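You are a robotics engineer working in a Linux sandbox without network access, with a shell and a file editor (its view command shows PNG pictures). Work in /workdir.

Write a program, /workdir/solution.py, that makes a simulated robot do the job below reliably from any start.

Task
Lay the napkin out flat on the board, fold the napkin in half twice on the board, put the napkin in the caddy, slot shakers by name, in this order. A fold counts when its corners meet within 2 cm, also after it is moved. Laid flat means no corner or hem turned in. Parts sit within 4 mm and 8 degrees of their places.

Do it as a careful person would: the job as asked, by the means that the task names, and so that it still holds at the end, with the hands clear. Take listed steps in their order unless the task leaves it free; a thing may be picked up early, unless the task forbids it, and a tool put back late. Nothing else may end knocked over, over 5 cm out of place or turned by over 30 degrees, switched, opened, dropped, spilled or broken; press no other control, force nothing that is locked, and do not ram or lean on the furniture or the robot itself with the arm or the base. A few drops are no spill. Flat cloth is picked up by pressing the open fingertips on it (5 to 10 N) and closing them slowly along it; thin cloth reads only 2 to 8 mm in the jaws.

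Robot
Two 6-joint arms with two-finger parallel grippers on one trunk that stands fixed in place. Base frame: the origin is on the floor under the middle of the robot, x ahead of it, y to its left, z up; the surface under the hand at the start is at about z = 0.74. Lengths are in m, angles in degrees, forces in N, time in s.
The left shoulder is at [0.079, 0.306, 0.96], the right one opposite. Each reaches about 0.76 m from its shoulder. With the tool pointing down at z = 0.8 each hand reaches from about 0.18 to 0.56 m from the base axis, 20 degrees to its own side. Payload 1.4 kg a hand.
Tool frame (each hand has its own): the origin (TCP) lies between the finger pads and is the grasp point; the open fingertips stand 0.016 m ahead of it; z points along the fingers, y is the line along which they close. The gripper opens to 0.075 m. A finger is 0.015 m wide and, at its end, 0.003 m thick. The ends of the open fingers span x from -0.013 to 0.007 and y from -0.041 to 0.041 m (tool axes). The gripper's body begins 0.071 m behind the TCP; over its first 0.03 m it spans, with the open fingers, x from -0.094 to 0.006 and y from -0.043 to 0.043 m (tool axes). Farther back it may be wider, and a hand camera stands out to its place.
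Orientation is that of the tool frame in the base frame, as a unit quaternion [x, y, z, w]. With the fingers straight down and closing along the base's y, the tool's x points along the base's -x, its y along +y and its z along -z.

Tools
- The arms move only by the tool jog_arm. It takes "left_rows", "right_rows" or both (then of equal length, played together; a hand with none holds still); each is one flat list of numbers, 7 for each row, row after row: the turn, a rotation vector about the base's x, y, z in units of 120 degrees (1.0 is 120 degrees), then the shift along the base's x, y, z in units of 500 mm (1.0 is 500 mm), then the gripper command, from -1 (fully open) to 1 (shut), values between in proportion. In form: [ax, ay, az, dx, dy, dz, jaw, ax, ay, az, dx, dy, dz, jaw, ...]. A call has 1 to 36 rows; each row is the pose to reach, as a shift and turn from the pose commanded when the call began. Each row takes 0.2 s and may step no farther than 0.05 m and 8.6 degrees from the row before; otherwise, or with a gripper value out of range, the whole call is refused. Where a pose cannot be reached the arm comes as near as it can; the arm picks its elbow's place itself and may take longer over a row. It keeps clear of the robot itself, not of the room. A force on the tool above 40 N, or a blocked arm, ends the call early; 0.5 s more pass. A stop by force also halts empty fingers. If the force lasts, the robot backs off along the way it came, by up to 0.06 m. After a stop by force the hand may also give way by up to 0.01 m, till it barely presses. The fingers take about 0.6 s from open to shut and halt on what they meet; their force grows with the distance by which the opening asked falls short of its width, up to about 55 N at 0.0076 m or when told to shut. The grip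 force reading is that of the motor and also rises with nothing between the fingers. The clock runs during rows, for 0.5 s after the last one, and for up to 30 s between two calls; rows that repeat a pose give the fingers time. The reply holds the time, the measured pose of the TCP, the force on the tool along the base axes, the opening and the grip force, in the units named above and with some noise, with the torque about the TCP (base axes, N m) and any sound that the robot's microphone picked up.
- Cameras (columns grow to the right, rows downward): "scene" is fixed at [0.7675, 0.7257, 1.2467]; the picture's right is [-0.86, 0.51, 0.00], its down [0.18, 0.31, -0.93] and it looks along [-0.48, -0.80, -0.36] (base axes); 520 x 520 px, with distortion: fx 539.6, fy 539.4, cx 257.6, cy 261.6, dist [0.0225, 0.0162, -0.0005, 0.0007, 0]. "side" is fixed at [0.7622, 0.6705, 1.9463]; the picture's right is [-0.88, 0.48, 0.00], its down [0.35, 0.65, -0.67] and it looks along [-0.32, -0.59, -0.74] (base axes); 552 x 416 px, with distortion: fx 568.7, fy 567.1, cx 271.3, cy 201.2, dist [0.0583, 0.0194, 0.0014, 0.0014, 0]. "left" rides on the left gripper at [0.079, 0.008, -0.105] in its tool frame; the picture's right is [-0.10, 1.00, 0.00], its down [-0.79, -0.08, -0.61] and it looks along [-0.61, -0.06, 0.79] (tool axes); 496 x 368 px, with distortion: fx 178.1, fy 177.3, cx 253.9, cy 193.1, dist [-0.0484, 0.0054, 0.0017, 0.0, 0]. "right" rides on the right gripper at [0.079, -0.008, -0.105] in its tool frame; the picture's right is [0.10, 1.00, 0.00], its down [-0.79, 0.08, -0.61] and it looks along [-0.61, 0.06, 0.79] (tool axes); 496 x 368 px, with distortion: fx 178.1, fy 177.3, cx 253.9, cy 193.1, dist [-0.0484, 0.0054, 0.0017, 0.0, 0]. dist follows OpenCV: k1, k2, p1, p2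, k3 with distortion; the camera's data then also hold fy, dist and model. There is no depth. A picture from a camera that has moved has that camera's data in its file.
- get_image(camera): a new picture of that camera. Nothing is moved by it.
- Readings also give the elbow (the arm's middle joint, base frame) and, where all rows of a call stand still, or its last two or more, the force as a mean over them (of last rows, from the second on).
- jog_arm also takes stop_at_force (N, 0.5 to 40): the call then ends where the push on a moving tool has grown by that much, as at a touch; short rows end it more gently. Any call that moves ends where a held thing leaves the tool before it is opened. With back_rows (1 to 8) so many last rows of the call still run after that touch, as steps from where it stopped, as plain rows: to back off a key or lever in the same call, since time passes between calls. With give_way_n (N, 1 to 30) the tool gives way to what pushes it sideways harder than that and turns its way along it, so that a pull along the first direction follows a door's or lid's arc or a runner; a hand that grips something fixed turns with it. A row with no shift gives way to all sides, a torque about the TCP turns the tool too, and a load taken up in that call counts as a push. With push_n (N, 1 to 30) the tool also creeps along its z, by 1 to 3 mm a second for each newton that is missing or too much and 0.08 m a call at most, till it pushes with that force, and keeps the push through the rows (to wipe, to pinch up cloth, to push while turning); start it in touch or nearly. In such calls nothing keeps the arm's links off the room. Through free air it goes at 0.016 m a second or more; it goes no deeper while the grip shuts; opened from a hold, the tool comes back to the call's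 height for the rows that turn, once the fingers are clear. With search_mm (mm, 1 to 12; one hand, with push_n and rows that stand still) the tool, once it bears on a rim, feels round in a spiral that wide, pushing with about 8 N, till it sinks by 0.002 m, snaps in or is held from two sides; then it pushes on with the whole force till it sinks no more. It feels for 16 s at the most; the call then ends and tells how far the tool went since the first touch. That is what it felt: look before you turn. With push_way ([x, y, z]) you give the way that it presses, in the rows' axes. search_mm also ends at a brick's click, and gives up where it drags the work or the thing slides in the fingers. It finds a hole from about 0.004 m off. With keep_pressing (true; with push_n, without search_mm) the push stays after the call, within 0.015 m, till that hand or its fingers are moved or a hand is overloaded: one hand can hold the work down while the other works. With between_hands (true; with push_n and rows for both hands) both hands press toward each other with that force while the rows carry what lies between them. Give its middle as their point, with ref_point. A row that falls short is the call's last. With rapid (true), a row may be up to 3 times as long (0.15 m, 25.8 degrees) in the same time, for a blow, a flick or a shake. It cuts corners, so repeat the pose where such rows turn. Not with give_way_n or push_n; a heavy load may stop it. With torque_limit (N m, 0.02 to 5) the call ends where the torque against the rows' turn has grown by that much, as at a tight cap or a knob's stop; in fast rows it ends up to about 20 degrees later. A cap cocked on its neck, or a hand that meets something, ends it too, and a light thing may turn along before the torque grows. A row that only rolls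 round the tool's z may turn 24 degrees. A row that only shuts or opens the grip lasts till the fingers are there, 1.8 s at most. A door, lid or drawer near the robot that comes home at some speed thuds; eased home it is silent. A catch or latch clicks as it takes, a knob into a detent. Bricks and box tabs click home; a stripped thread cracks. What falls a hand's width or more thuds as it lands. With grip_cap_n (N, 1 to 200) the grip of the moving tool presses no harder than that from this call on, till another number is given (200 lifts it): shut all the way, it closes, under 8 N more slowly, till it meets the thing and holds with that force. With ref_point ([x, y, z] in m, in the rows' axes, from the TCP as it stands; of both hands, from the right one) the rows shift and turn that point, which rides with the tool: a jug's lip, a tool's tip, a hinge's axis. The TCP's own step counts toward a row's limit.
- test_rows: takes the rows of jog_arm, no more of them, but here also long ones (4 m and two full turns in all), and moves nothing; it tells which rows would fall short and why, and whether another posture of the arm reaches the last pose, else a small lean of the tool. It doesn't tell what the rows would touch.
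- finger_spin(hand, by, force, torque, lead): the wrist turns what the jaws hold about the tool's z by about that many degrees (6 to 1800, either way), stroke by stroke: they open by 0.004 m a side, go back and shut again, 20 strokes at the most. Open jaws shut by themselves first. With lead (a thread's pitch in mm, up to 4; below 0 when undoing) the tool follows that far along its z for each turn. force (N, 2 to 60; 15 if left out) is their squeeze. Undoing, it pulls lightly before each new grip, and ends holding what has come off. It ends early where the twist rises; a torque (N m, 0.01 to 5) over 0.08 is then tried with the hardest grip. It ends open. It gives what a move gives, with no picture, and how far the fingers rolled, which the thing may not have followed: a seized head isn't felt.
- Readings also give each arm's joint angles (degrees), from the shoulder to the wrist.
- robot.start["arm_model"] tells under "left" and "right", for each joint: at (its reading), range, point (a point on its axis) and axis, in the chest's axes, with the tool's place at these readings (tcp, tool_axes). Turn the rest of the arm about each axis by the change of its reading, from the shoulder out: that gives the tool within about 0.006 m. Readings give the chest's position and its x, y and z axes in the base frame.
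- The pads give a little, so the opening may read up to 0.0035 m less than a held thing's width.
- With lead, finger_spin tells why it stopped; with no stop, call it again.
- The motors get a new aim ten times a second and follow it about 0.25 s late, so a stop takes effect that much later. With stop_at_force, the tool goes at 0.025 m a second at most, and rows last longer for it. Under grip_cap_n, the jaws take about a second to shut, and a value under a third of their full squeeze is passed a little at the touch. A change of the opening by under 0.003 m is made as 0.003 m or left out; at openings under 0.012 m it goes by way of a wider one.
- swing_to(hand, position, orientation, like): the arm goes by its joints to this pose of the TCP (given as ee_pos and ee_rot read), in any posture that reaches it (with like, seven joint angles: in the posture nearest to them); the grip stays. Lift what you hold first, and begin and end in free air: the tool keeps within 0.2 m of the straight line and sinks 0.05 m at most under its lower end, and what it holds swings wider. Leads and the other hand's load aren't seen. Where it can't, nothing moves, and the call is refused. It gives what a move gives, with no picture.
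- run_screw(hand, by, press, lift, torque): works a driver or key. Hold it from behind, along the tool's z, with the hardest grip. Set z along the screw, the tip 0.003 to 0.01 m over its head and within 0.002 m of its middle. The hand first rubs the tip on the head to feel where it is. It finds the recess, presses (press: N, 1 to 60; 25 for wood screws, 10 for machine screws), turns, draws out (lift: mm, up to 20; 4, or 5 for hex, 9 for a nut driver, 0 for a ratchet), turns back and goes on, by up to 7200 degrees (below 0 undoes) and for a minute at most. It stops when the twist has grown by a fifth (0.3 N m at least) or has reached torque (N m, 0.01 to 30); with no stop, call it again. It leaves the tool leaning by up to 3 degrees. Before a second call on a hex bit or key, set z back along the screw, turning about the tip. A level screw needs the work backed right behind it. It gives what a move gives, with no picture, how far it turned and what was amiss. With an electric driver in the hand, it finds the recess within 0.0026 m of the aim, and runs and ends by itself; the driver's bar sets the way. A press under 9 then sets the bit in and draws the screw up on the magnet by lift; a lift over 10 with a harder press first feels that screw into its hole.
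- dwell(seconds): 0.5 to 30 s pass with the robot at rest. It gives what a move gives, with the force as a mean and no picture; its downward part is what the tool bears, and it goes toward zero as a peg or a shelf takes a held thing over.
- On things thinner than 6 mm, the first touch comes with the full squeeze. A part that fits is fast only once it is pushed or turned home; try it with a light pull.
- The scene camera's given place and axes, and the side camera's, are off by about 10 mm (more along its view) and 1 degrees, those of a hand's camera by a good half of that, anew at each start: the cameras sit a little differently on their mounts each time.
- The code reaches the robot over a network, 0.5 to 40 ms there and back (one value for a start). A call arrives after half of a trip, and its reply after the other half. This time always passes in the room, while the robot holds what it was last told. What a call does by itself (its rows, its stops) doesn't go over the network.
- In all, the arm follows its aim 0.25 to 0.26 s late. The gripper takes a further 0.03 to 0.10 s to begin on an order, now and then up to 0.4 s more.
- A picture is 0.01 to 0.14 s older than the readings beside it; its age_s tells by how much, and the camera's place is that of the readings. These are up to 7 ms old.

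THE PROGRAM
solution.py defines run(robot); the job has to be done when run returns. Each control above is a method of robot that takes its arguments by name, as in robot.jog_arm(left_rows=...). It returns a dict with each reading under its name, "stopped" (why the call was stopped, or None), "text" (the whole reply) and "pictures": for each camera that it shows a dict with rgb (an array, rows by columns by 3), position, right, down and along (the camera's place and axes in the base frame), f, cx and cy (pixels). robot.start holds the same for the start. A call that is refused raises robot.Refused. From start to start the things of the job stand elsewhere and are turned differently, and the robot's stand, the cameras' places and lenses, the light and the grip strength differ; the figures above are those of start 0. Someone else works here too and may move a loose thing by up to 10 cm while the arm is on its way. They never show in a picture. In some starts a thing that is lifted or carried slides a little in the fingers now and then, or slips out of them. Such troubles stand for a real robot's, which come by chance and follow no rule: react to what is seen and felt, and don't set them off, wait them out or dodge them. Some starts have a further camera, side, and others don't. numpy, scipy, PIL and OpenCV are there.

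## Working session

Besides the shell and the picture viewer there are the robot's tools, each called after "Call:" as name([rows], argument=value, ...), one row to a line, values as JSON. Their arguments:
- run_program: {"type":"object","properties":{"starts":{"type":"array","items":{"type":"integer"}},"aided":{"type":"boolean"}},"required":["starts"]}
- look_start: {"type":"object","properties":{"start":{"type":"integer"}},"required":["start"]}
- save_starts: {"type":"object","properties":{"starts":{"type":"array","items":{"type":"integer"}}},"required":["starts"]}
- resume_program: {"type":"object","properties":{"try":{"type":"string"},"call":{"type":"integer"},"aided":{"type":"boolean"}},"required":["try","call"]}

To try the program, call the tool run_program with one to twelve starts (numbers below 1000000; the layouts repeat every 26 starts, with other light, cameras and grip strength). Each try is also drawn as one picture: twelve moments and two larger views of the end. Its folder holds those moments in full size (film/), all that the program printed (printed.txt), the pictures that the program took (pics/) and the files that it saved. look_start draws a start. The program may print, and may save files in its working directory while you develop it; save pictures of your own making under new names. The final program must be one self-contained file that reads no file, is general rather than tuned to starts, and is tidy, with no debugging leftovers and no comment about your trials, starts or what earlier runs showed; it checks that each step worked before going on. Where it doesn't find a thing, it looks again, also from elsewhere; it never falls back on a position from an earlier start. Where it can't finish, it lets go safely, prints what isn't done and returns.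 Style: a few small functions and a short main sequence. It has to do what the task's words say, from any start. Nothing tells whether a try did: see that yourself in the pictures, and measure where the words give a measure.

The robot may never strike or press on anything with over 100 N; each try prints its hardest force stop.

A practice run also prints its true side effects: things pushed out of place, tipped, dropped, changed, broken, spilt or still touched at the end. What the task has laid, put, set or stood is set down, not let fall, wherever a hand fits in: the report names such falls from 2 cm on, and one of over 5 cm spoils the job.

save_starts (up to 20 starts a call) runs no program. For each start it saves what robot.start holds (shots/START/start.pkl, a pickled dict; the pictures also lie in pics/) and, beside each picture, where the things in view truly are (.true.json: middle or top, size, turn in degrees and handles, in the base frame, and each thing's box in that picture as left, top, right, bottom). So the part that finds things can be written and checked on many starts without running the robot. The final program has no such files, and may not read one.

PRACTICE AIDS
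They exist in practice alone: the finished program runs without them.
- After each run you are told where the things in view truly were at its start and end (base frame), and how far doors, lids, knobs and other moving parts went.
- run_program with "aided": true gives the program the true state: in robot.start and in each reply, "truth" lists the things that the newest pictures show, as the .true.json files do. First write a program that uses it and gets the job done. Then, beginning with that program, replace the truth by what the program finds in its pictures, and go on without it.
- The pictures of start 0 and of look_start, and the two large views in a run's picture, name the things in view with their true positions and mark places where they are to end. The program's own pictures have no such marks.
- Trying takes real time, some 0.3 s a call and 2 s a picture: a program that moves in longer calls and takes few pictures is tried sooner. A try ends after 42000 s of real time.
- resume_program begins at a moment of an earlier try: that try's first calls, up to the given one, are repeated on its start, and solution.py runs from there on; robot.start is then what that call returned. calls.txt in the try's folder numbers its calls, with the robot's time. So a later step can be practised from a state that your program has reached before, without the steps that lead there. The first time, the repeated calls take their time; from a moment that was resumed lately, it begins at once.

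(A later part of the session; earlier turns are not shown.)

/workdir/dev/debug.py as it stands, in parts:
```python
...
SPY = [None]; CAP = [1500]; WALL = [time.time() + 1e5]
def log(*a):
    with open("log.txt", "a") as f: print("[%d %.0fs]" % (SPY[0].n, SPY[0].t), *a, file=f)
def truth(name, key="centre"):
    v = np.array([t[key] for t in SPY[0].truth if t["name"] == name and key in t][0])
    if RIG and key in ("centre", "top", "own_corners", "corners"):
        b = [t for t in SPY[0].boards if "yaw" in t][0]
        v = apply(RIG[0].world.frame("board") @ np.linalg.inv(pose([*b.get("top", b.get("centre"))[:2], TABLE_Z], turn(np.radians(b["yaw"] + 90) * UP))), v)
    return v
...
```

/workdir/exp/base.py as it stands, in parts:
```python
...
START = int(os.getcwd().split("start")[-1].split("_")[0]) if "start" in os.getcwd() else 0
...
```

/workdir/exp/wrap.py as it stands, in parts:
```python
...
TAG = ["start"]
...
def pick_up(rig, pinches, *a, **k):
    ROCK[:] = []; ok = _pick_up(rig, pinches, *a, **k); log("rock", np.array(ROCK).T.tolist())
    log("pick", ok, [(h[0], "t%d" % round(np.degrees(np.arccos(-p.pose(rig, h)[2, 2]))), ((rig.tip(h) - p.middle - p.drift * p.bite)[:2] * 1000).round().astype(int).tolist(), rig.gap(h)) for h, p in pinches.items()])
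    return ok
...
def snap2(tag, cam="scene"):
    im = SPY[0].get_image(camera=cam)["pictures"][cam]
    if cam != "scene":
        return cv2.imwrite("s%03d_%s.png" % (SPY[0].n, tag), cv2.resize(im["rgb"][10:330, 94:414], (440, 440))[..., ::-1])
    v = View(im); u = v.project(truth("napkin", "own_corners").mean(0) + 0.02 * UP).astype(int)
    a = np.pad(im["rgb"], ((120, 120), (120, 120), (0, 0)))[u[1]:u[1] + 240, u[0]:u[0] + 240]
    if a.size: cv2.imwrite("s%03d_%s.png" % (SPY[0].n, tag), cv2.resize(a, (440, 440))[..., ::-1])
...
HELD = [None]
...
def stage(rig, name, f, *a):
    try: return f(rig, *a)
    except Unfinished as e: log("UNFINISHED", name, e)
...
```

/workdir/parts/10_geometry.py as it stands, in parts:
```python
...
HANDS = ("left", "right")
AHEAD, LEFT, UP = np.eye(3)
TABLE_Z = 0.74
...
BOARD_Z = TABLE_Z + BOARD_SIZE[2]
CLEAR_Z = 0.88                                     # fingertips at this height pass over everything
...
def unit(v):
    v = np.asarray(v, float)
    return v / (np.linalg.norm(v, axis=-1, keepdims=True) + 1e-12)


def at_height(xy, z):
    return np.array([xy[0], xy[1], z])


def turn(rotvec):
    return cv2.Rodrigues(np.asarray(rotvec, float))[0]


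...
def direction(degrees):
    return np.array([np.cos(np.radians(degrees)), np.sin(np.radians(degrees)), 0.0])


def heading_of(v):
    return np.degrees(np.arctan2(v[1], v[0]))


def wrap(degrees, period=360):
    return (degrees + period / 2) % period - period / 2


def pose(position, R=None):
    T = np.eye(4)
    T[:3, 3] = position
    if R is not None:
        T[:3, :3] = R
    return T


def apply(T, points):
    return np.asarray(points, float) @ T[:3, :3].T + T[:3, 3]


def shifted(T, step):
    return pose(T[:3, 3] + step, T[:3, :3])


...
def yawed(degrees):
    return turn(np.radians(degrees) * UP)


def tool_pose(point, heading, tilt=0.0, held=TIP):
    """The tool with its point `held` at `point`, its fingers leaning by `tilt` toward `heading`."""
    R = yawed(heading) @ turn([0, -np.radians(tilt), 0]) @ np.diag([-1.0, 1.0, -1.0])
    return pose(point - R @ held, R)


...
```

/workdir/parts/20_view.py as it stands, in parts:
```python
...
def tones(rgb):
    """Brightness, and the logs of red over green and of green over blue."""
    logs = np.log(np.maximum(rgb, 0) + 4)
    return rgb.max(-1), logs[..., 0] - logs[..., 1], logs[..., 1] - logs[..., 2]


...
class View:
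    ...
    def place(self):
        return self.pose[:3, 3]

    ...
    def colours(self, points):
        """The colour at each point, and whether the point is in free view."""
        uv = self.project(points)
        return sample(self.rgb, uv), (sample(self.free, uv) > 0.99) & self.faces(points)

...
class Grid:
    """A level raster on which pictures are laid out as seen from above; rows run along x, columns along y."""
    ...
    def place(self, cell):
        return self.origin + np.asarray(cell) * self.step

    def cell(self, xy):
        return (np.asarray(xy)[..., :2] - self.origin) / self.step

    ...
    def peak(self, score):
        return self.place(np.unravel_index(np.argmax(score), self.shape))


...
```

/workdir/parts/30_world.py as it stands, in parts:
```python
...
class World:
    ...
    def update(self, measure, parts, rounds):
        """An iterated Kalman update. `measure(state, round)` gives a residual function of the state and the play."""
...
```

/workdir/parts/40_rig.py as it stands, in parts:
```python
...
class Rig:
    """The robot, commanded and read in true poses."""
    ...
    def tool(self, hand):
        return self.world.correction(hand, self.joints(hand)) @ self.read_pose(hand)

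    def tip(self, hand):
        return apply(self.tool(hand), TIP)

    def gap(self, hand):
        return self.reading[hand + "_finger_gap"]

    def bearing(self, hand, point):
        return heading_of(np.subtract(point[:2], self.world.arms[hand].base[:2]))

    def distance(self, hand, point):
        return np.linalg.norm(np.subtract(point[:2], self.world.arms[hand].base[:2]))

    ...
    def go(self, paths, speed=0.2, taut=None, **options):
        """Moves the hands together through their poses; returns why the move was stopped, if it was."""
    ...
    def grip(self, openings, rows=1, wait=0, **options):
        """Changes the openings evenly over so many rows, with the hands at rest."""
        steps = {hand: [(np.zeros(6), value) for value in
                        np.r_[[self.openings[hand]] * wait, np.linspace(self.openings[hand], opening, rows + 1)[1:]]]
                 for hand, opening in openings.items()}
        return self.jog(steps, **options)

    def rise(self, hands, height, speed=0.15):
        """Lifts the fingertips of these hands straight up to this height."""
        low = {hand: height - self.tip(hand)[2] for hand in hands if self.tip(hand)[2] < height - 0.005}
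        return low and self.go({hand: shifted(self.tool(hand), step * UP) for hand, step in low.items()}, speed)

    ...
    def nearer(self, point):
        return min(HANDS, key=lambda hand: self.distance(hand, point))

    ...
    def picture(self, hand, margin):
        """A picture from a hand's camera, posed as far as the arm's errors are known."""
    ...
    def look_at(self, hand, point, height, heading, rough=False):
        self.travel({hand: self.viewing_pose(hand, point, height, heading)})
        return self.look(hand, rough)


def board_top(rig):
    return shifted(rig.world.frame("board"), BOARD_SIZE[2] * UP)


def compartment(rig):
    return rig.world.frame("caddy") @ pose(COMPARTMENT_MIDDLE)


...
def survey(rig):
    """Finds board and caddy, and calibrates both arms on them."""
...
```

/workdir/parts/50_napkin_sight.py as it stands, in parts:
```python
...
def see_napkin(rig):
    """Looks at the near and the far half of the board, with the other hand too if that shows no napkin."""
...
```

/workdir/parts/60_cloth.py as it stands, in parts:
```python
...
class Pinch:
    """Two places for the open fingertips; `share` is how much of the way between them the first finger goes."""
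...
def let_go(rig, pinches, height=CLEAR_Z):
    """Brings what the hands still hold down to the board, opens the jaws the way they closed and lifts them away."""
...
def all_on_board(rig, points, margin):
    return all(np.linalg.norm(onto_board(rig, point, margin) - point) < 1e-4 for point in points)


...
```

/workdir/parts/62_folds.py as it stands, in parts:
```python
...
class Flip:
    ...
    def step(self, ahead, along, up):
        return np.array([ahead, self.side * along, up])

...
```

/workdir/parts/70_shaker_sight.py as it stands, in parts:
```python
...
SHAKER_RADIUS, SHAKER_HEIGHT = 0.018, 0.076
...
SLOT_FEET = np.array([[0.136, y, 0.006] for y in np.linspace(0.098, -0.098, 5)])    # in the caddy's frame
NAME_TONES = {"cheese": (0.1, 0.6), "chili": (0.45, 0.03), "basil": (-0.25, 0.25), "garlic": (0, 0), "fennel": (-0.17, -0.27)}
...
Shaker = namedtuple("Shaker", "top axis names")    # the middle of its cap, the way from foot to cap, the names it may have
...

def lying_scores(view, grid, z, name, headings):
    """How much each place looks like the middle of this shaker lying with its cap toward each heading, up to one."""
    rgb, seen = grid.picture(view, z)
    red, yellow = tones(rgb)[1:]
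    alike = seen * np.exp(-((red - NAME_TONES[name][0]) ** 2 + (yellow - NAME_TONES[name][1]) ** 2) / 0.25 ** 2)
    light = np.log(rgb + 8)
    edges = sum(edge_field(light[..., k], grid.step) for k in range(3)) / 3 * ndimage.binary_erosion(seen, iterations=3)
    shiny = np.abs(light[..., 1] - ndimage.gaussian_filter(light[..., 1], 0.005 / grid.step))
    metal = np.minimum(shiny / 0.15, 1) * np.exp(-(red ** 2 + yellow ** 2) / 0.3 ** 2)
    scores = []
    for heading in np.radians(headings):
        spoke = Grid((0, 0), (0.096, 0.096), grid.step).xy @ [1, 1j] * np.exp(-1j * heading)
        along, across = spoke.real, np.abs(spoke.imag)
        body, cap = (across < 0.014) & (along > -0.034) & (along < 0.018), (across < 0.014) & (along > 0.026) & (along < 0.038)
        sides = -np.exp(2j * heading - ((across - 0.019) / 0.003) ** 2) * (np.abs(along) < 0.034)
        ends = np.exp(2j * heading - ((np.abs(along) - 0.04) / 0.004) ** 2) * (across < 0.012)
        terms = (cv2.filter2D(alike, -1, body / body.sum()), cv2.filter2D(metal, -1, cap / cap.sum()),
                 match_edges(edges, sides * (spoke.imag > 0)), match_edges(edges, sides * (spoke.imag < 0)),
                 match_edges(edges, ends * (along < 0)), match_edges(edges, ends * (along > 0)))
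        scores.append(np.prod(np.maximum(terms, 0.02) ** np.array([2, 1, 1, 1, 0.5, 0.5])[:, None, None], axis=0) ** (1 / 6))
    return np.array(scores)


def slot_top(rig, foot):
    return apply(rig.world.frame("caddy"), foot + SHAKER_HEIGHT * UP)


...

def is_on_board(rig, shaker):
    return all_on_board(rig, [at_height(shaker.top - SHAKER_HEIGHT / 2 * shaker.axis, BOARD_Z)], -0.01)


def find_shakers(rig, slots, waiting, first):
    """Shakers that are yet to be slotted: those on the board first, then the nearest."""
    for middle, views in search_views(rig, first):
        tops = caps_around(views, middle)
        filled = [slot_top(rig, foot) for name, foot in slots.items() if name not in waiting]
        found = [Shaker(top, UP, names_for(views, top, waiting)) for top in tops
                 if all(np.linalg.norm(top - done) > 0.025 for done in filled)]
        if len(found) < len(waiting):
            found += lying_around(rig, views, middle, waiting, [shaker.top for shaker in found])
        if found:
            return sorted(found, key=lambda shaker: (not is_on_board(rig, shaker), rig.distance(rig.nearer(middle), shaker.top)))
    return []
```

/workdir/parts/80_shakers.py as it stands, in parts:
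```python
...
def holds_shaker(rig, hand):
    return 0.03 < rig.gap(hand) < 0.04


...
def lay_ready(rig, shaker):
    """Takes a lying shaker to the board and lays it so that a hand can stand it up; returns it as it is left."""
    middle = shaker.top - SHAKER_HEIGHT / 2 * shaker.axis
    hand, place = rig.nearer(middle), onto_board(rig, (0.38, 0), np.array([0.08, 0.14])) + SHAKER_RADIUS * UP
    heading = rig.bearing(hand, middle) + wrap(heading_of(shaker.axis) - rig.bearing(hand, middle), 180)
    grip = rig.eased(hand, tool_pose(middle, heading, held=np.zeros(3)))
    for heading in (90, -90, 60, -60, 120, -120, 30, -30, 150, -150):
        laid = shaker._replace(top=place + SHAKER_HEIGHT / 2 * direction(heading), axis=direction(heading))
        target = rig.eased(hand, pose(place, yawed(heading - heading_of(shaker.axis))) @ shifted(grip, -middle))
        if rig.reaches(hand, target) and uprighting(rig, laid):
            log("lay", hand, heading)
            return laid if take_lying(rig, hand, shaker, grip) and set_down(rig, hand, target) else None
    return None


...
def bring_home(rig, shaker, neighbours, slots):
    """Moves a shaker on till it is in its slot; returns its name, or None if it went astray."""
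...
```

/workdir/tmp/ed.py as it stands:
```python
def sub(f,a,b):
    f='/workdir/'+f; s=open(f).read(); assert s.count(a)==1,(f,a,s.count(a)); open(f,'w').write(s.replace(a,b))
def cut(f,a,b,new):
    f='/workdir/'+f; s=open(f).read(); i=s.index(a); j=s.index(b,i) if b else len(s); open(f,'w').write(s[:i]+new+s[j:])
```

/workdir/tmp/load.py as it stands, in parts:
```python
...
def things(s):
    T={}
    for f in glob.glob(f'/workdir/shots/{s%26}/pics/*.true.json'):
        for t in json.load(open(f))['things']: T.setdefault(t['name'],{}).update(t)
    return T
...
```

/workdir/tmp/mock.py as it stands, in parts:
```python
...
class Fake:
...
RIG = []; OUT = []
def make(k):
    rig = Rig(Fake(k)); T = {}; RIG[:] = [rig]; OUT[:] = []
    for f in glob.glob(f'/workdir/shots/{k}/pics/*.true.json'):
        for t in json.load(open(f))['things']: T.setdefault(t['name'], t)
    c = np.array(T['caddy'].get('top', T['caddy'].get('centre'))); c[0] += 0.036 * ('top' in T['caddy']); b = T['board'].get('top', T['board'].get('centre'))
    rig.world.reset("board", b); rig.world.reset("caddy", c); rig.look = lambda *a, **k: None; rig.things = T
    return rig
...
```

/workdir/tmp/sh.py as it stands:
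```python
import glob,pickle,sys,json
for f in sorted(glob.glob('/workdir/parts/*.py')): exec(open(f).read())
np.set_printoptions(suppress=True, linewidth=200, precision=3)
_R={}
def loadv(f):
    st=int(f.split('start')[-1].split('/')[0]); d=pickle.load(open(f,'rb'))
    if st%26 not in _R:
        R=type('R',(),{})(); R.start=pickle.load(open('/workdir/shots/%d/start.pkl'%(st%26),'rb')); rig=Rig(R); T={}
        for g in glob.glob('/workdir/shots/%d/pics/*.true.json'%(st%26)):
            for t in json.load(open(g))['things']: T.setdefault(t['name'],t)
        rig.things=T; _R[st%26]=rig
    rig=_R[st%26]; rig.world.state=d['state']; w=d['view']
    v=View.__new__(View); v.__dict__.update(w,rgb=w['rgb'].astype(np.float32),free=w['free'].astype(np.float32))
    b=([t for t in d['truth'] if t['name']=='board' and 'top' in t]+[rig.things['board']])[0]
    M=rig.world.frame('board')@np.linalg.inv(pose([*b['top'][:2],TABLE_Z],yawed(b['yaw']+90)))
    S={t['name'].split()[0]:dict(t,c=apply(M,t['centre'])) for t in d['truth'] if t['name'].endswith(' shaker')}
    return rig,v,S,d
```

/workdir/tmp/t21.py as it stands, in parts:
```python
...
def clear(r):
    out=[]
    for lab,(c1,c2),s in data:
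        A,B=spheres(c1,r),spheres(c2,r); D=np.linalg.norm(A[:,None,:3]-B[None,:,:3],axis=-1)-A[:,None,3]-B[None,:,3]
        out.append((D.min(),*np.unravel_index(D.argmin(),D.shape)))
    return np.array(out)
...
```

```bash
cd /workdir; python3 - <<'EOF'
exec(open('/workdir/tmp/ed.py').read())
f='parts/70_shaker_sight.py'
cut(f,'def lying_scores(','def slot_top','''def likeness(rgb, name):
    """How well each colour fits the body of this shaker, up to one: that may be deeper than its label's, and white is bright."""
    value, *tone = tones(rgb)
    tone, own = np.dstack(tone), np.array(NAME_TONES[name])
    depth = np.clip(tone @ own / (own @ own + 1e-9), 0.9, 2.5)[..., None]
    fit = np.exp(-((tone - depth * own) ** 2).sum(-1) / 0.14 ** 2)
    return fit if own.any() else fit * np.minimum(value / np.percentile(value + 1, 80), 1) ** 2


def lying_scores(view, points, name):
    """How much each of these points, 2 mm apart, looks like the middle of this shaker lying along the first axis."""
    def mean(image, size, offset):
        return np.roll(ndimage.uniform_filter(image, size), np.negative(offset), (0, 1))

    rgb, seen = view.colours(points)
    light, alike = np.log(rgb + 8), likeness(rgb, name) * seen
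    along, across = ((ndimage.gaussian_filter(light, (0.7, 0.7, 0), order=order) ** 2).mean(-1) for order in ((1, 0, 0), (0, 1, 0)))
    edges = (across - along) / (across + along + 0.025 ** 2) * ndimage.binary_erosion(seen, iterations=3)
    sides, ends = ndimage.maximum_filter(edges, (1, 3)), ndimage.maximum_filter(-edges, (5, 1))
    metal = np.exp(-np.sum(np.square(tones(rgb)[1:]), axis=0) / 0.3 ** 2) * np.minimum(np.sqrt(across + along) / 0.08, 1) * (1 - 0.8 * alike)
    terms = [mean(alike, (27, 13), (-4, 0))] * 2 + [mean(sides, (33, 1), (0, k)) for k in (-10, 10)] + \\
            [mean(ends, (1, 11), (k, 0)) for k in (-20, 20)] + [mean(metal, (7, 15), (16, 0))]
    return np.prod(np.maximum(terms, 1e-3) ** np.array([1, 1, 1, 1, 0.5, 0.5, 1])[:, None, None], axis=0) ** (1 / 6)


''')
EOF
cat > tmp/ly.py <<'EOF'
exec(open('/workdir/tmp/sh.py').read())
import time
ims=[]; cnt={}; H=np.arange(0,360,15); t0=time.time()
for f in sorted(glob.glob('/workdir/runs/%s_start*/v*.pkl'%sys.argv[1])):
    rig,v,S,d=loadv(f)
    for n,t in S.items():
        if t.get('tilt',0)<80 or t['c'][2]<0.7 or (sys.argv[2:] and n!=sys.argv[2]): continue
        c=t['c']; ray=v.place-c
        if not v.colours(c+np.array([[.04,0,0],[-.04,0,0],[0,.04,0],[0,-.04,0]]))[1].all() or unit(ray)[2]<0.72: continue
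        key=(f.split('/')[3],n,tuple((c[:2]*30).round())); cnt[key]=cnt.get(key,0)+1
        if cnt[key]>3: continue
        g=Grid((0,0),(0.44,0.44),0.002); L=np.dstack([g.xy,np.zeros(g.shape)]); near=np.linalg.norm(g.xy,axis=-1)
        p=v.place+(c-v.place)*(0.768-v.place[2])/(c[2]-v.place[2]); A=[]; B=[]
        for h in H:
            T=pose(p,yawed(h)); s=lying_scores(v,apply(T,L),n)
            for out,m in ((A,near<0.02),(B,(near>0.035)&(near<0.18))): out.append(((s*m).max(),h,apply(T,[*g.peak(s*m),0])))
        a,h,q=max(A,key=lambda x:x[0]); b,hw,w=max(B,key=lambda x:x[0])
        print(key[0][9:],f[-7:-4],n,'z%d'%(c[2]*1000),'steep %.2f'%unit(ray)[2],'true %.2f other %.2f'%(a,b),'err',((q-p)[:2]*1000).round(),'yaw',wrap(h-t['yaw']-90,180))
        g2=Grid(p,(0.3,0.3),0.002); im=np.clip(g2.picture(v,0.768)[0]*1.2,0,255).astype(np.uint8)[...,::-1].copy()
        P=lambda x: tuple(int(k) for k in g2.cell(x)[::-1])
        cv2.line(im,P(q),P(q+0.038*direction(h)),(255,0,255),1); cv2.circle(im,P(w),3,(0,255,255),1); cv2.line(im,P(w),P(w+0.038*direction(hw)),(0,255,255),1); ims.append(im[::-1,::-1])
while len(ims)%9: ims.append(ims[0]*0)
cv2.imwrite('/workdir/tmp/m.png',np.vstack([np.hstack(ims[i:i+9]) for i in range(0,len(ims),9)])); print(time.time()-t0)
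EOF
python3 tmp/ly.py 094
```

```text
10 439 fennel z773 steep 0.81 true 0.73 other 0.46 err [ 4. -7.] yaw -26.0
10 441 fennel z773 steep 0.92 true 0.80 other 0.41 err [-2.  6.] yaw -26.0
10 443 fennel z773 steep 0.98 true 0.74 other 0.40 err [-1.  4.] yaw -26.0
10 513 basil z758 steep 0.84 true 0.82 other 0.44 err [ 5. -1.] yaw -7.0
10 521 basil z758 steep 0.75 true 0.79 other 0.51 err [-8. 17.] yaw 8.0
13 426 basil z780 steep 0.72 true 0.72 other 0.33 err [18. -6.] yaw -7.0
13 426 garlic z780 steep 0.76 true 0.69 other 0.58 err [ 9. 11.] yaw 1.0
13 428 basil z780 steep 0.77 true 0.69 other 0.42 err [12.  0.] yaw -7.0
13 428 garlic z780 steep 0.72 true 0.73 other 0.64 err [10. 17.] yaw 1.0
13 431 garlic z780 steep 0.79 true 0.70 other 0.53 err [-1. -2.] yaw 1.0
13 433 basil z780 steep 0.73 true 0.73 other 0.56 err [ 5. -3.] yaw 8.0
14 410 chili z784 steep 0.75 true 0.61 other 0.60 err [ 5. 12.] yaw -14.0
14 410 garlic z780 steep 0.87 true 0.80 other 0.61 err [1. 1.] yaw -8.0
14 412 chili z784 steep 0.85 true 0.71 other 0.65 err [ 6. 10.] yaw -14.0
14 412 garlic z780 steep 0.88 true 0.80 other 0.56 err [ 7. -1.] yaw -8.0
14 438 chili z783 steep 0.74 true 0.65 other 0.65 err [ 6. 10.] yaw -13.0
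14 438 garlic z780 steep 0.86 true 0.78 other 0.67 err [2. 3.] yaw 6.0
14 466 fennel z780 steep 0.86 true 0.79 other 0.49 err [-8.  2.] yaw 5.0
14 468 fennel z780 steep 0.96 true 0.82 other 0.51 err [-2.  1.] yaw 5.0
14 531 cheese z758 steep 0.76 true 0.88 other 0.56 err [  4. -10.] yaw -1.0
14 531 fennel z780 steep 0.79 true 0.82 other 0.54 err [ 7. -4.] yaw 5.0
14 539 cheese z758 steep 0.82 true 0.81 other 0.49 err [2. 1.] yaw -16.0
2 357 basil z768 steep 0.88 true 0.78 other 0.42 err [3. 5.] yaw 2.0
2 407 basil z768 steep 0.88 true 0.78 other 0.43 err [3. 5.] yaw 2.0
2 409 garlic z780 steep 0.96 true 0.82 other 0.48 err [ 2. -1.] yaw 3.0
2 413 basil z768 steep 0.72 true 0.80 other 0.51 err [7. 2.] yaw 2.0
7 594 cheese z780 steep 0.73 true 0.68 other 0.24 err [10.  6.] yaw 4.0
7 727 cheese z780 steep 0.73 true 0.67 other 0.26 err [-2.  9.] yaw 4.0
7 863 cheese z780 steep 0.73 true 0.68 other 0.24 err [10.  6.] yaw 4.0
9 562 fennel z758 steep 0.82 true 0.83 other 0.43 err [-10. -15.] yaw -12.0
9 600 fennel z758 steep 0.86 true 0.85 other 0.42 err [-12.  -9.] yaw -13.0
9 643 fennel z758 steep 0.86 true 0.86 other 0.46 err [10. -1.] yaw 2.0
9 670 basil z758 steep 0.90 true 0.57 other 0.36 err [  0. -15.] yaw -63.0
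9 672 basil z758 steep 0.90 true 0.55 other 0.37 err [ -2. -14.] yaw -63.0
9 680 basil z758 steep 0.89 true 0.55 other 0.42 err [  1. -10.] yaw -33.0
9 690 cheese z758 steep 0.81 true 0.73 other 0.40 err [-12.  -2.] yaw 5.0
9 690 fennel z758 steep 0.84 true 0.83 other 0.49 err [ 8. -2.] yaw 3.0
9 692 cheese z758 steep 0.76 true 0.71 other 0.42 err [ 8. -2.] yaw 5.0
9 692 fennel z758 steep 0.88 true 0.83 other 0.51 err [ 9. -4.] yaw 3.0
17.962167024612427
```

View /workdir/tmp/m.png

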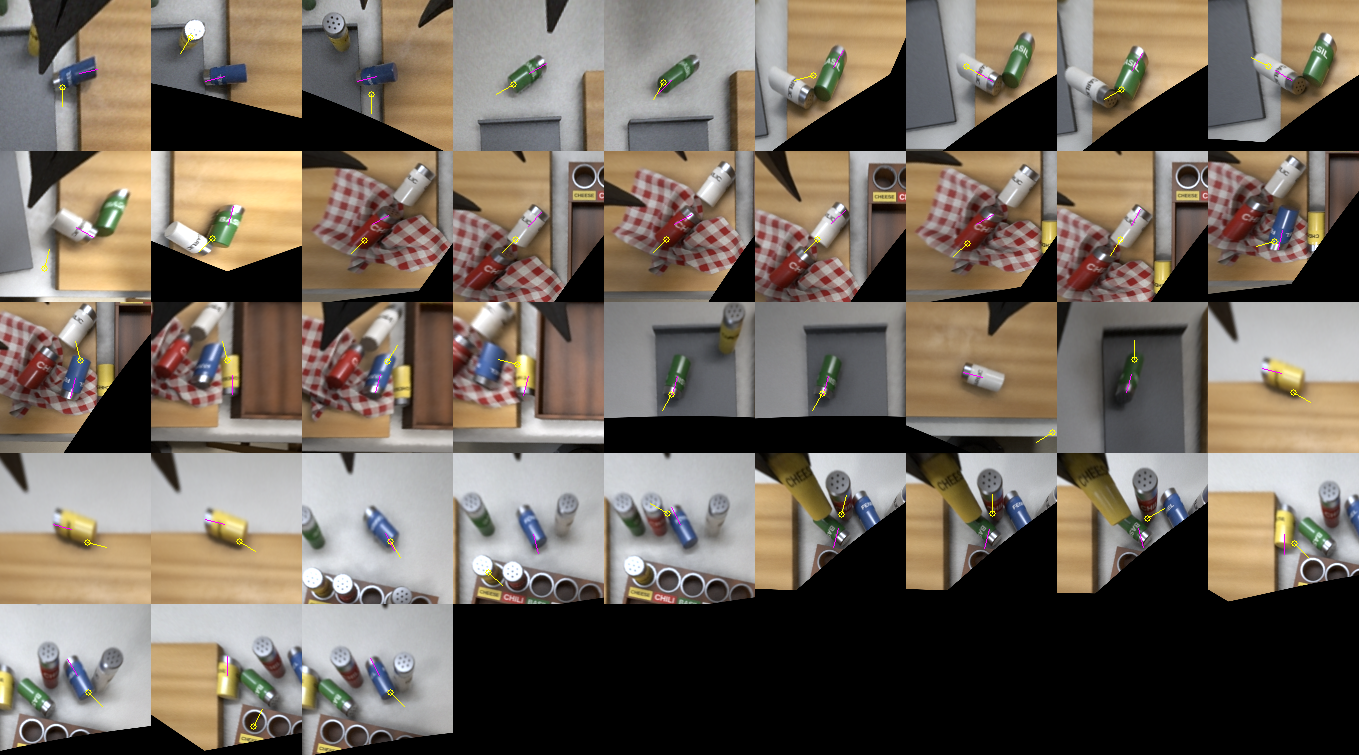

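```bash
cd /workdir; python3 - <<'EOF'
exec(open('/workdir/tmp/ed.py').read())
f='parts/70_shaker_sight.py'
sub(f,'np.minimum(np.sqrt(across + along) / 0.08, 1) * (1 - 0.8 * alike)','np.minimum(np.sqrt(across) / 0.1, 1) * (1 - 0.8 * alike)')
sub(f,'[mean(metal, (7, 15), (16, 0))]','[mean(metal, (5, 19), (16, 0))]')
sub(f,'np.array([1, 1, 1, 1, 0.5, 0.5, 1])[:, None, None], axis=0) ** (1 / 6)','np.array([2, 1, 1, 0.5, 0.5, 1])[:, None, None], axis=0) ** (1 / 6)')
sub(f,'[mean(alike, (27, 13), (-4, 0))] * 2','[mean(alike, (27, 13), (-4, 0))]')
EOF
python3 tmp/ly.py 094 | cut -c1-90 | awk '{print $1,$2,$3,$6,$8,$10,$12,$13,$14,$15,$16}' | paste - -
```

```text
10 439 fennel 0.81 0.67 0.42 [1. 2.] yaw -26.0 	10 441 fennel 0.92 0.77 0.41 [-2. 6.] yaw -26.0 
10 443 fennel 0.98 0.69 0.41 [-1. 4.] yaw -26.0 	10 513 basil 0.84 0.80 0.37 [4. 0.] yaw -7.0 
10 521 basil 0.75 0.77 0.44 [10. -6.] yaw -7.0 	13 426 basil 0.72 0.71 0.31 [18. -6.] yaw -7.0 
13 426 garlic 0.76 0.68 0.55 [ 9. 11.] yaw 1.0	13 428 basil 0.77 0.68 0.41 [13. -1.] yaw -7.0 
13 428 garlic 0.72 0.70 0.59 [10. 17.] yaw 1.0 	13 431 garlic 0.79 0.69 0.54 [-1. -2.] yaw 1.0 
13 433 basil 0.73 0.71 0.54 [ 3. -3.] yaw 8.0	14 410 chili 0.75 0.59 0.57 [ 5. 12.] yaw -14.0
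14 410 garlic 0.87 0.79 0.58 [1. 1.] yaw -8.0 	14 412 chili 0.85 0.70 0.60 [ 6. 10.] yaw -14.0
14 412 garlic 0.88 0.80 0.52 [ 7. -1.] yaw -8.0	14 438 chili 0.74 0.63 0.62 [ 6. 10.] yaw -13.0
14 438 garlic 0.86 0.78 0.61 [1. 2.] yaw 6.0 	14 466 fennel 0.86 0.78 0.47 [-8. 2.] yaw 5.0 
14 468 fennel 0.96 0.82 0.47 [-2. 1.] yaw 5.0 	14 531 cheese 0.76 0.85 0.55 [ 4. -12.] yaw -1.0
14 531 fennel 0.79 0.80 0.54 [ 7. -4.] yaw 5.0	14 539 cheese 0.82 0.78 0.41 [6. 7.] yaw -16.0 
2 357 basil 0.88 0.75 0.37 [3. 3.] yaw 2.0 	2 407 basil 0.88 0.75 0.38 [3. 3.] yaw 2.0 
2 409 garlic 0.96 0.80 0.43 [ 1. -2.] yaw 3.0	2 413 basil 0.72 0.78 0.40 [9. 2.] yaw 2.0 
7 594 cheese 0.73 0.65 0.25 [10. 6.] yaw 4.0 	7 727 cheese 0.73 0.65 0.25 [8. 6.] yaw 4.0 
7 863 cheese 0.73 0.65 0.25 [8. 6.] yaw 4.0 	9 562 fennel 0.82 0.81 0.41 [ 7. -4.] yaw 3.0
9 600 fennel 0.86 0.84 0.40 [ 9. -4.] yaw 2.0	9 643 fennel 0.86 0.84 0.43 [ 8. -2.] yaw 2.0
9 670 basil 0.90 0.53 0.34 [ 0. -15.] yaw -63.0	9 672 basil 0.90 0.52 0.35 [ -0. -16.] yaw -63.0
9 680 basil 0.89 0.52 0.39 [ 1. -10.] yaw -33.0	9 690 cheese 0.81 0.72 0.38 [ 8. -2.] yaw -10.0
9 690 fennel 0.84 0.82 0.41 [ 8. -2.] yaw 3.0	9 692 cheese 0.76 0.69 0.39 [ 6. -2.] yaw 5.0
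9 692 fennel 0.88 0.82 0.44 [ 7. -5.] yaw 3.0	15.407255172729492          
```

View /workdir/tmp/m.png

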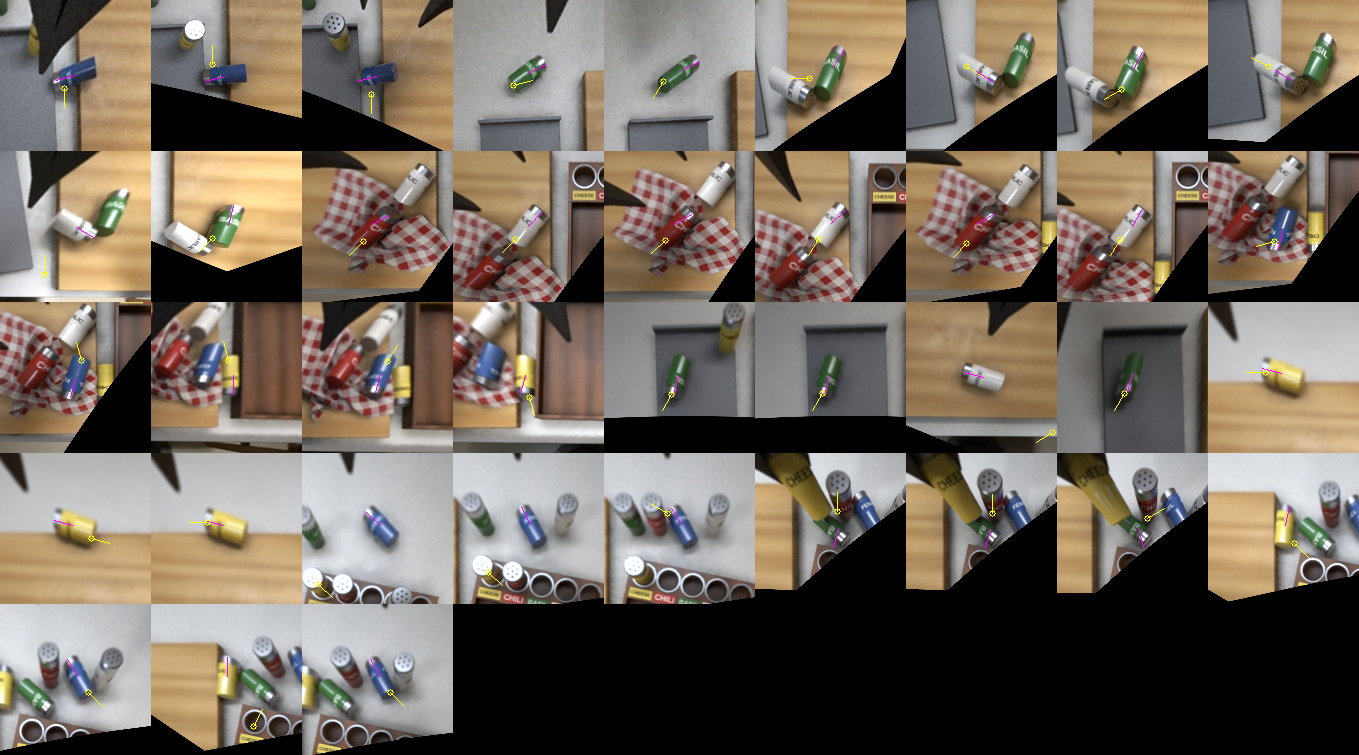

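```bash
cd /workdir; python3 - <<'EOF'
exec(open('/workdir/tmp/ed.py').read())
f='parts/70_shaker_sight.py'
sub(f,'''def slot_top(rig, foot):''','''def best_lying(views, middle, reach, name, step, avoided=()):
    """The shaker of this name as these views show it lying near a point, away from the avoided ones; or None."""
    grid, best, found = Grid((0, 0), (2 * reach + 0.1,) * 2, 0.002), 0.55, None
    for heading in np.arange(0, 360, step):
        points = apply(pose(middle, yawed(heading)), np.dstack([grid.xy, np.zeros(grid.shape)]))
        score = np.max([lying_scores(view, points, name) for view in views], axis=0) * (np.linalg.norm(grid.xy, axis=-1) < reach)
        for point in avoided:
            score[np.linalg.norm((points - point)[..., :2], axis=-1) < 0.08] = 0
        if score.max() > best:
            best, axis = score.max(), direction(heading)
            found = Shaker(points[np.unravel_index(score.argmax(), grid.shape)] + SHAKER_HEIGHT / 2 * axis, axis, [name])
    log("  lying", name, "%.2f" % best, found and (mm(middle_of(found)), round(heading_of(found.axis))))
    return found


def middle_of(shaker):
    return shaker.top - SHAKER_HEIGHT / 2 * shaker.axis


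def is_on_board(rig, shaker):
    return all_on_board(rig, [at_height(middle_of(shaker), BOARD_Z)], -0.01)


def see_lying(rig, shaker):
    """A lying shaker as a close look from above shows it."""
    middle = at_height(middle_of(shaker), (BOARD_Z if is_on_board(rig, shaker) else TABLE_Z + 0.005) + SHAKER_RADIUS)
    hand = rig.nearer(middle)
    rig.openings[hand] = 0.0
    return best_lying([rig.look_at(hand, middle, 0.91, rig.bearing(hand, middle))], middle, 0.07, shaker.names[0], 6)


def slot_top(rig, foot):''')
cut(f,'''def is_on_board(rig, shaker):
    return all_on_board(rig, [at_height(shaker.top''','def find_shakers','')
sub(f,'''            found += lying_around(rig, views, middle, waiting, [shaker.top for shaker in found])
''','''            standing = [shaker.names[0] for shaker in found]
            found += filter(None, [best_lying(views, at_height(middle, BOARD_Z + 0.006), 0.26, name, 20, tops)
                                   for name in waiting if name not in standing])
''')
sub('parts/80_shakers.py','    middle = shaker.top - SHAKER_HEIGHT / 2 * shaker.axis\n','    middle = middle_of(shaker)\n')
EOF
cat > exp/s1.py <<'EOF'
fold_experiment = experiment
LYING = [False]
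def probe_shaker(rig, hand, tag):
    if HELD[0] and SPY[0].truth and LYING[0]:
        snap2("q" + tag, hand); t = [t for t in SPY[0].truth if t["name"].startswith(HELD[0])]
        if t: log("  " + tag, HELD[0], mm(apply(np.linalg.inv(rig.tool(hand)), truth(t[0]["name"]))), "z", t[0]["centre"][2], "tilt", t[0].get("tilt"), "tip", mm(rig.tip(hand)), "gap", rig.gap(hand), rig.reading[hand + "_contact_force"])
_best_lying = best_lying
def best_lying(views, middle, reach, name, step, avoided=()):
    found = _best_lying(views, middle, reach, name, step, avoided)
    t = [t for t in SPY[0].truth if t["name"].startswith(name)]
    if t and t[0].get("tilt", 0) > 60:
        c = truth(t[0]["name"]); log("  truly", mm(c), t[0]["yaw"] + 90, t[0]["tilt"])
        if (found is None or np.linalg.norm((middle_of(found) - c)[:2]) > 0.03) and np.linalg.norm((c - middle)[:2]) < reach and all(np.linalg.norm((c - p)[:2]) > 0.08 for p in avoided):
            log("  LYING MISSED"); axis = direction(t[0]["yaw"] + 90); found = Shaker(c + 0.038 * axis, axis, [name])
    return found
_move_lying, _move_standing = move_lying, move_standing
def move_lying(rig, shaker):
    HELD[0] = shaker.names[0]; LYING[0] = True; return _move_lying(rig, shaker)
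def move_standing(*a):
    LYING[0] = False; return _move_standing(*a)
DROPS = {}
_carry = carry
def carry(rig, hand, target, height):
    drop = DROPS.get(HELD[0])
    if drop and not LYING[0] and holds_shaker(rig, hand) and (drop[0] != "board" or all_on_board(rig, [at_height(rig.tip(hand), BOARD_Z)], 0)):
        del DROPS[HELD[0]]; T = rig.tool(hand); step = np.zeros(3)
        if drop[0] == "table":
            rig.rise([hand], 0.92); step = board_top(rig)[:3, 3] + drop[1] - T[:3, 3]; step[2] = -0.01; rig.go({hand: shifted(T, step + 0.09 * UP)})
        rig.go({hand: shifted(T, step + 0.025 * UP)}, 0.08)
        rig.go({hand: pose(T[:3, 3] + step + 0.012 * UP, turn(np.radians(32) * unit(np.cross(direction(drop[2]), UP))) @ T[:3, :3])})
        rig.grip({hand: 0.07}, rows=1); rig.grip({hand: 0.07}, rows=4); rig.rise([hand], CLEAR_Z); log("DROPPED", HELD[0], drop); return False
    return _carry(rig, hand, target, height)
def dump(rig):
    n = see_napkin(rig); goal = apply(compartment(rig), [-0.02, 0, 0])
    hand = min(HANDS, key=lambda hand: max(rig.distance(hand, n.middle), rig.distance(hand, goal)))
    for k in range(3):
        p = at_height(n.middle + [0.02 * k, 0, 0], BOARD_Z + 0.01); pinches = {hand: Pinch(p - 0.034 * LEFT, p + 0.034 * LEFT, 0)}
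        pick_up(rig, pinches, 0.05)
        if rig.gap(hand) > 0.0006: break
        let_go(rig, pinches)
    rig.go({hand: [tool_pose(at_height(p, z), 0) for p, z in ((p, 0.99), (goal - [0.03, 0.03, 0], 0.99), (goal - [0.03, 0.03, 0], 0.9), (goal, 0.79))]}, 0.15)
    rig.grip({hand: 0.05}, rows=4); rig.rise([hand], CLEAR_Z + 0.03); rig.busy.clear(); snap2("dumped")
SHAKES = {1: {}, 21: {}, 12: {}, 5: {}, 15: {}, 14: {},
          13: dict(garlic=("table", [-0.02, 0.5, 0], 30)), 7: dict(garlic=("stand", 0, 0), chili=("board", 0, 40)), 2: dict(cheese=("stand", 0, -60), garlic=("board", 0, -30)),
          10: dict(garlic=("table", [0.14, 0.28, 0], 20), fennel=("board", 0, 0)), 9: dict(basil=("stand", 0, 60), fennel=("stand", 0, -20)), 23: dict(garlic=("table", [0.05, 0.5, 0], -50), basil=("stand", 0, 0))}
def experiment(robot):
    if START < 3172: return fold_experiment(robot)
    DROPS.update(SHAKES[START % 26]); PAR["grip"] = 45 if START % 2 else 30; CAP[0] = 620; WALL[0] = time.time() + 80 * 60; log("V", DROPS, PAR["grip"], time.strftime("%H:%M:%S"))
    rig = Rig(robot); survey(rig); RIG[:] = [rig]
    dump(rig); TAG[0] = "shakers"; log("clock", time.strftime("%H:%M:%S"))
    stage(rig, "shakers", slot_shakers); log("clock", time.strftime("%H:%M:%S"))
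EOF
./build.sh exp/base.py exp/wrap.py exp/r3.py exp/s1.py
cat > tmp/mk4.py <<'EOF'
exec(open('/workdir/tmp/mock.py').read())
PAR = dict(grip=30)
def mm(v): return (np.asarray(v) * 1000).round().astype(int).tolist()
def log(*a):
    if a[0] in ("lay", "upright", "  no plan"): OUT.append(" ".join(map(str, a)))
def aligned(*a): pass
def pressed(*a): pass
def probe_shaker(rig, hand, tag):
    if tag in ("clamped", "over") and max(rig.robot.miss.values()) > 0.003: OUT.append("MISS %s %s" % (tag, mm(list(rig.robot.miss.values()))))
    rig.robot.miss = dict.fromkeys(HANDS, 0)
def taken(rig, hand, tilt, name): OUT.append("%s%s" % (hand and hand[0], tilt))
_j = Fake.jog_arm
def jog(s, **kw):
    p = kw.pop("push_n", None); r = _j(s, **kw)
    for h in HANDS:
        if h + "_rows" in kw:
            s.r[h + "_finger_gap"] = max(s.r[h + "_finger_gap"], 0.035)
            if p: s.r[h + "_ee_pos"] = s.r[h + "_ee_pos"] - 0.03 * UP * (p != 3 or len(kw[h + "_rows"]) > 70)
    return s.r
Fake.jog_arm = jog
def cap_by_parallax(views, near): return near.copy()
def names_for(views, top, names): return names
def see_lying(rig, s): return s
rng = np.random.default_rng(0)
for k in map(int, sys.argv[1:]):
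    rig = make(k); rig.look = lambda hand: type("V", (), dict(tool=rig.tool(hand)))
    slots = dict(zip(["cheese", "chili", "basil", "garlic", "fennel"], SLOT_FEET))
    S = {n.split()[0]: np.array(t["centre"]) for n, t in rig.things.items() if n.endswith(" shaker")}; t0 = time.time()
    for n, c in S.items():
        OUT.append("|" + n[:3]); ok = bring_home(rig, Shaker(at_height(c, max(c[2], 0.778) + 0.038), UP, [n]), [S[m] for m in S if m != n], slots); OUT.append("" if ok else "FAIL")
    print(k, "%.0fs cpu %.0f" % (rig.robot.t, time.time() - t0), *OUT); OUT[:] = []
    for n, c in S.items():
        a = direction(rng.uniform(0, 360)); OUT.append("|" + n[:3]); ok = bring_home(rig, Shaker(at_height(c, 0.763) + 0.038 * a, a, [n]), [], slots); OUT.append("" if ok else "FAIL")
    print("    lying", *OUT)
EOF
python3 tmp/mk4.py 0 1 2 5 12 13 14 21 23
```

```text
2035 solution.py
0 231s cpu 7 |che   no plan right None   no plan left None l18 r9  |chi r12  |bas   no plan right None   no plan left None l12 r18  |gar r24  |fen   no plan right None   no plan left None l12   no plan right None   no plan left None r0   no plan right None   no plan left None r0   no plan right None   no plan left None r0   no plan right None   no plan left None r0   no plan right None   no plan left None r0 FAIL
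    lying |che lay left 90 upright right r9  |chi lay left 90 upright right r12  |bas lay left -60 upright right r18  |gar lay left -60 upright right r24  |fen lay left -60 upright right r30 
1 259s cpu 9 |che   no plan right None   no plan left None l9 r24  |chi   no plan right None   no plan left None l0 r24  |bas   no plan right None   no plan left None   no plan left None   no plan right None l33 r27  |gar   no plan right None   no plan left None l0 r27  |fen   no plan right None   no plan left None l0   no plan right None   no plan left None l0   no plan right None   no plan left None l0   no plan right None   no plan left None l0   no plan right None   no plan left None l0   no plan right None   no plan left None l0 FAIL
    lying |che FAIL |chi FAIL |bas FAIL |gar FAIL |fen FAIL
2 211s cpu 5 |che   no plan right None   no plan left None l24 r27  |chi   no plan right None   no plan left None l0 r27  |bas   no plan right None   no plan left None l21 r24  |gar   no plan right None   no plan left None l0 r24  |fen   no plan right None   no plan left None l0 r27 
    lying |che lay left -120 upright left r27  |chi lay left -120 upright left r27  |bas lay left -120 upright left r24  |gar lay left -120 upright left r24  |fen lay left -120 upright left r27 
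5 200s cpu 6 |che l9  |chi l9  |bas   no plan right None l24  |gar   no plan right None l24  |fen   no plan right None   no plan left None l9   no plan right None   no plan left None l0   no plan right None   no plan left None l0   no plan right None   no plan left None l0   no plan right None   no plan left None l0   no plan right None   no plan left None l0 FAIL
    lying |che lay left -90 upright left l3  |chi lay left -90 upright left l9  |bas lay left -90 upright left r45  |gar lay left -90 upright left r45  |fen lay left -90 upright left r45 
12 470s cpu 15 |che   no plan right None   no plan left None   no plan left None   no plan right None l36   no plan right None   no plan left None r0   no plan right None   no plan left None r0   no plan right None   no plan left None r0   no plan right None   no plan left None r0   no plan right None   no plan left None r0 FAIL |chi   no plan right None   no plan left None l9   no plan right None   no plan left None r0   no plan right None   no plan left None r0   no plan right None   no plan left None r0   no plan right None   no plan left None r0   no plan right None   no plan left None r0 FAIL |bas   no plan right None   no plan left None   no plan left None   no plan right None l33   no plan right None   no plan left None r0   no plan right None   no plan left None r0   no plan right None   no plan left None r0   no plan right None   no plan left None r0   no plan right None   no plan left None r0 FAIL |gar   no plan right None   no plan left None l9   no plan right None   no plan left None r0   no plan right None   no plan left None r0   no plan right None   no plan left None r0   no plan right None   no plan left None r0   no plan right None   no plan left None r0 FAIL |fen   no plan right None   no plan left None l9   no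 plan right None   no plan left None r0   no plan right None   no plan left None r0   no plan right None   no plan left None r0   no plan right None   no plan left None r0   no plan right None   no plan left None r0 FAIL
    lying |che lay left -60 upright right r30  |chi lay left -60 upright right r33  |bas lay left 90 upright right r39  |gar lay left 90 upright right r45  |fen lay left 90 upright right r51 
13 419s cpu 12 |che   no plan right None   no plan left None   no plan left None   no plan right None l36 r24  |chi   no plan right None   no plan left None l18   no plan right None   no plan left None r0   no plan right None   no plan left None r0   no plan right None   no plan left None r0   no plan right None   no plan left None r0   no plan right None   no plan left None r0 FAIL |bas   no plan right None   no plan left None l18   no plan right None   no plan left None r0   no plan right None   no plan left None r0   no plan right None   no plan left None r0   no plan right None   no plan left None r0   no plan right None   no plan left None r0 FAIL |gar   no plan right None   no plan left None l18   no plan right None   no plan left None r0   no plan right None   no plan left None r0   no plan right None   no plan left None r0   no plan right None   no plan left None r0   no plan right None   no plan left None r0 FAIL |fen   no plan right None   no plan left None l18   no plan right None   no plan left None r0   no plan right None   no plan left None r0   no plan right None   no plan left None r0   no plan right None   no plan left None r0   no plan right None   no plan left None r0 FAIL
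    lying |che lay left 90 upright right r24  |chi lay left -60 upright right r30  |bas lay left -60 upright right r33  |gar lay left -60 upright right r42  |fen lay left 90 upright right r48 
14 213s cpu 5 |che   no plan right None   no plan left None l0 r15  |chi   no plan right None   no plan left None l0 r9  |bas   no plan right None   no plan left None l6 r6  |gar   no plan right None   no plan left None l0 r6  |fen   no plan right None   no plan left None l0 r6 
    lying |che lay left -90 upright left r18  |chi lay left -90 upright left r18  |bas lay left -90 upright left r18  |gar lay left -90 upright left r18  |fen lay left -90 upright left r18 
21 198s cpu 4 |che   no plan right None   no plan left None l0 r0  |chi   no plan right None   no plan left None l-24 r0  |bas   no plan right None   no plan left None l0 r0  |gar r18  |fen   no plan right None   no plan left None l0 r3 
    lying |che FAIL |chi FAIL |bas FAIL |gar FAIL |fen FAIL
23 199s cpu 5 |che r3  |chi r9  |bas r15  |gar r24  |fen   no plan right None   no plan left None l18   no plan right None   no plan left None r0   no plan right None   no plan left None r0   no plan right None   no plan left None r0   no plan right None   no plan left None r0   no plan right None   no plan left None r0 FAIL
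    lying |che lay left 90 upright right r3  |chi lay left 90 upright right r9  |bas lay left 90 upright right r15  |gar lay left 90 upright right r24  |fen lay left 90 upright right r30 
```

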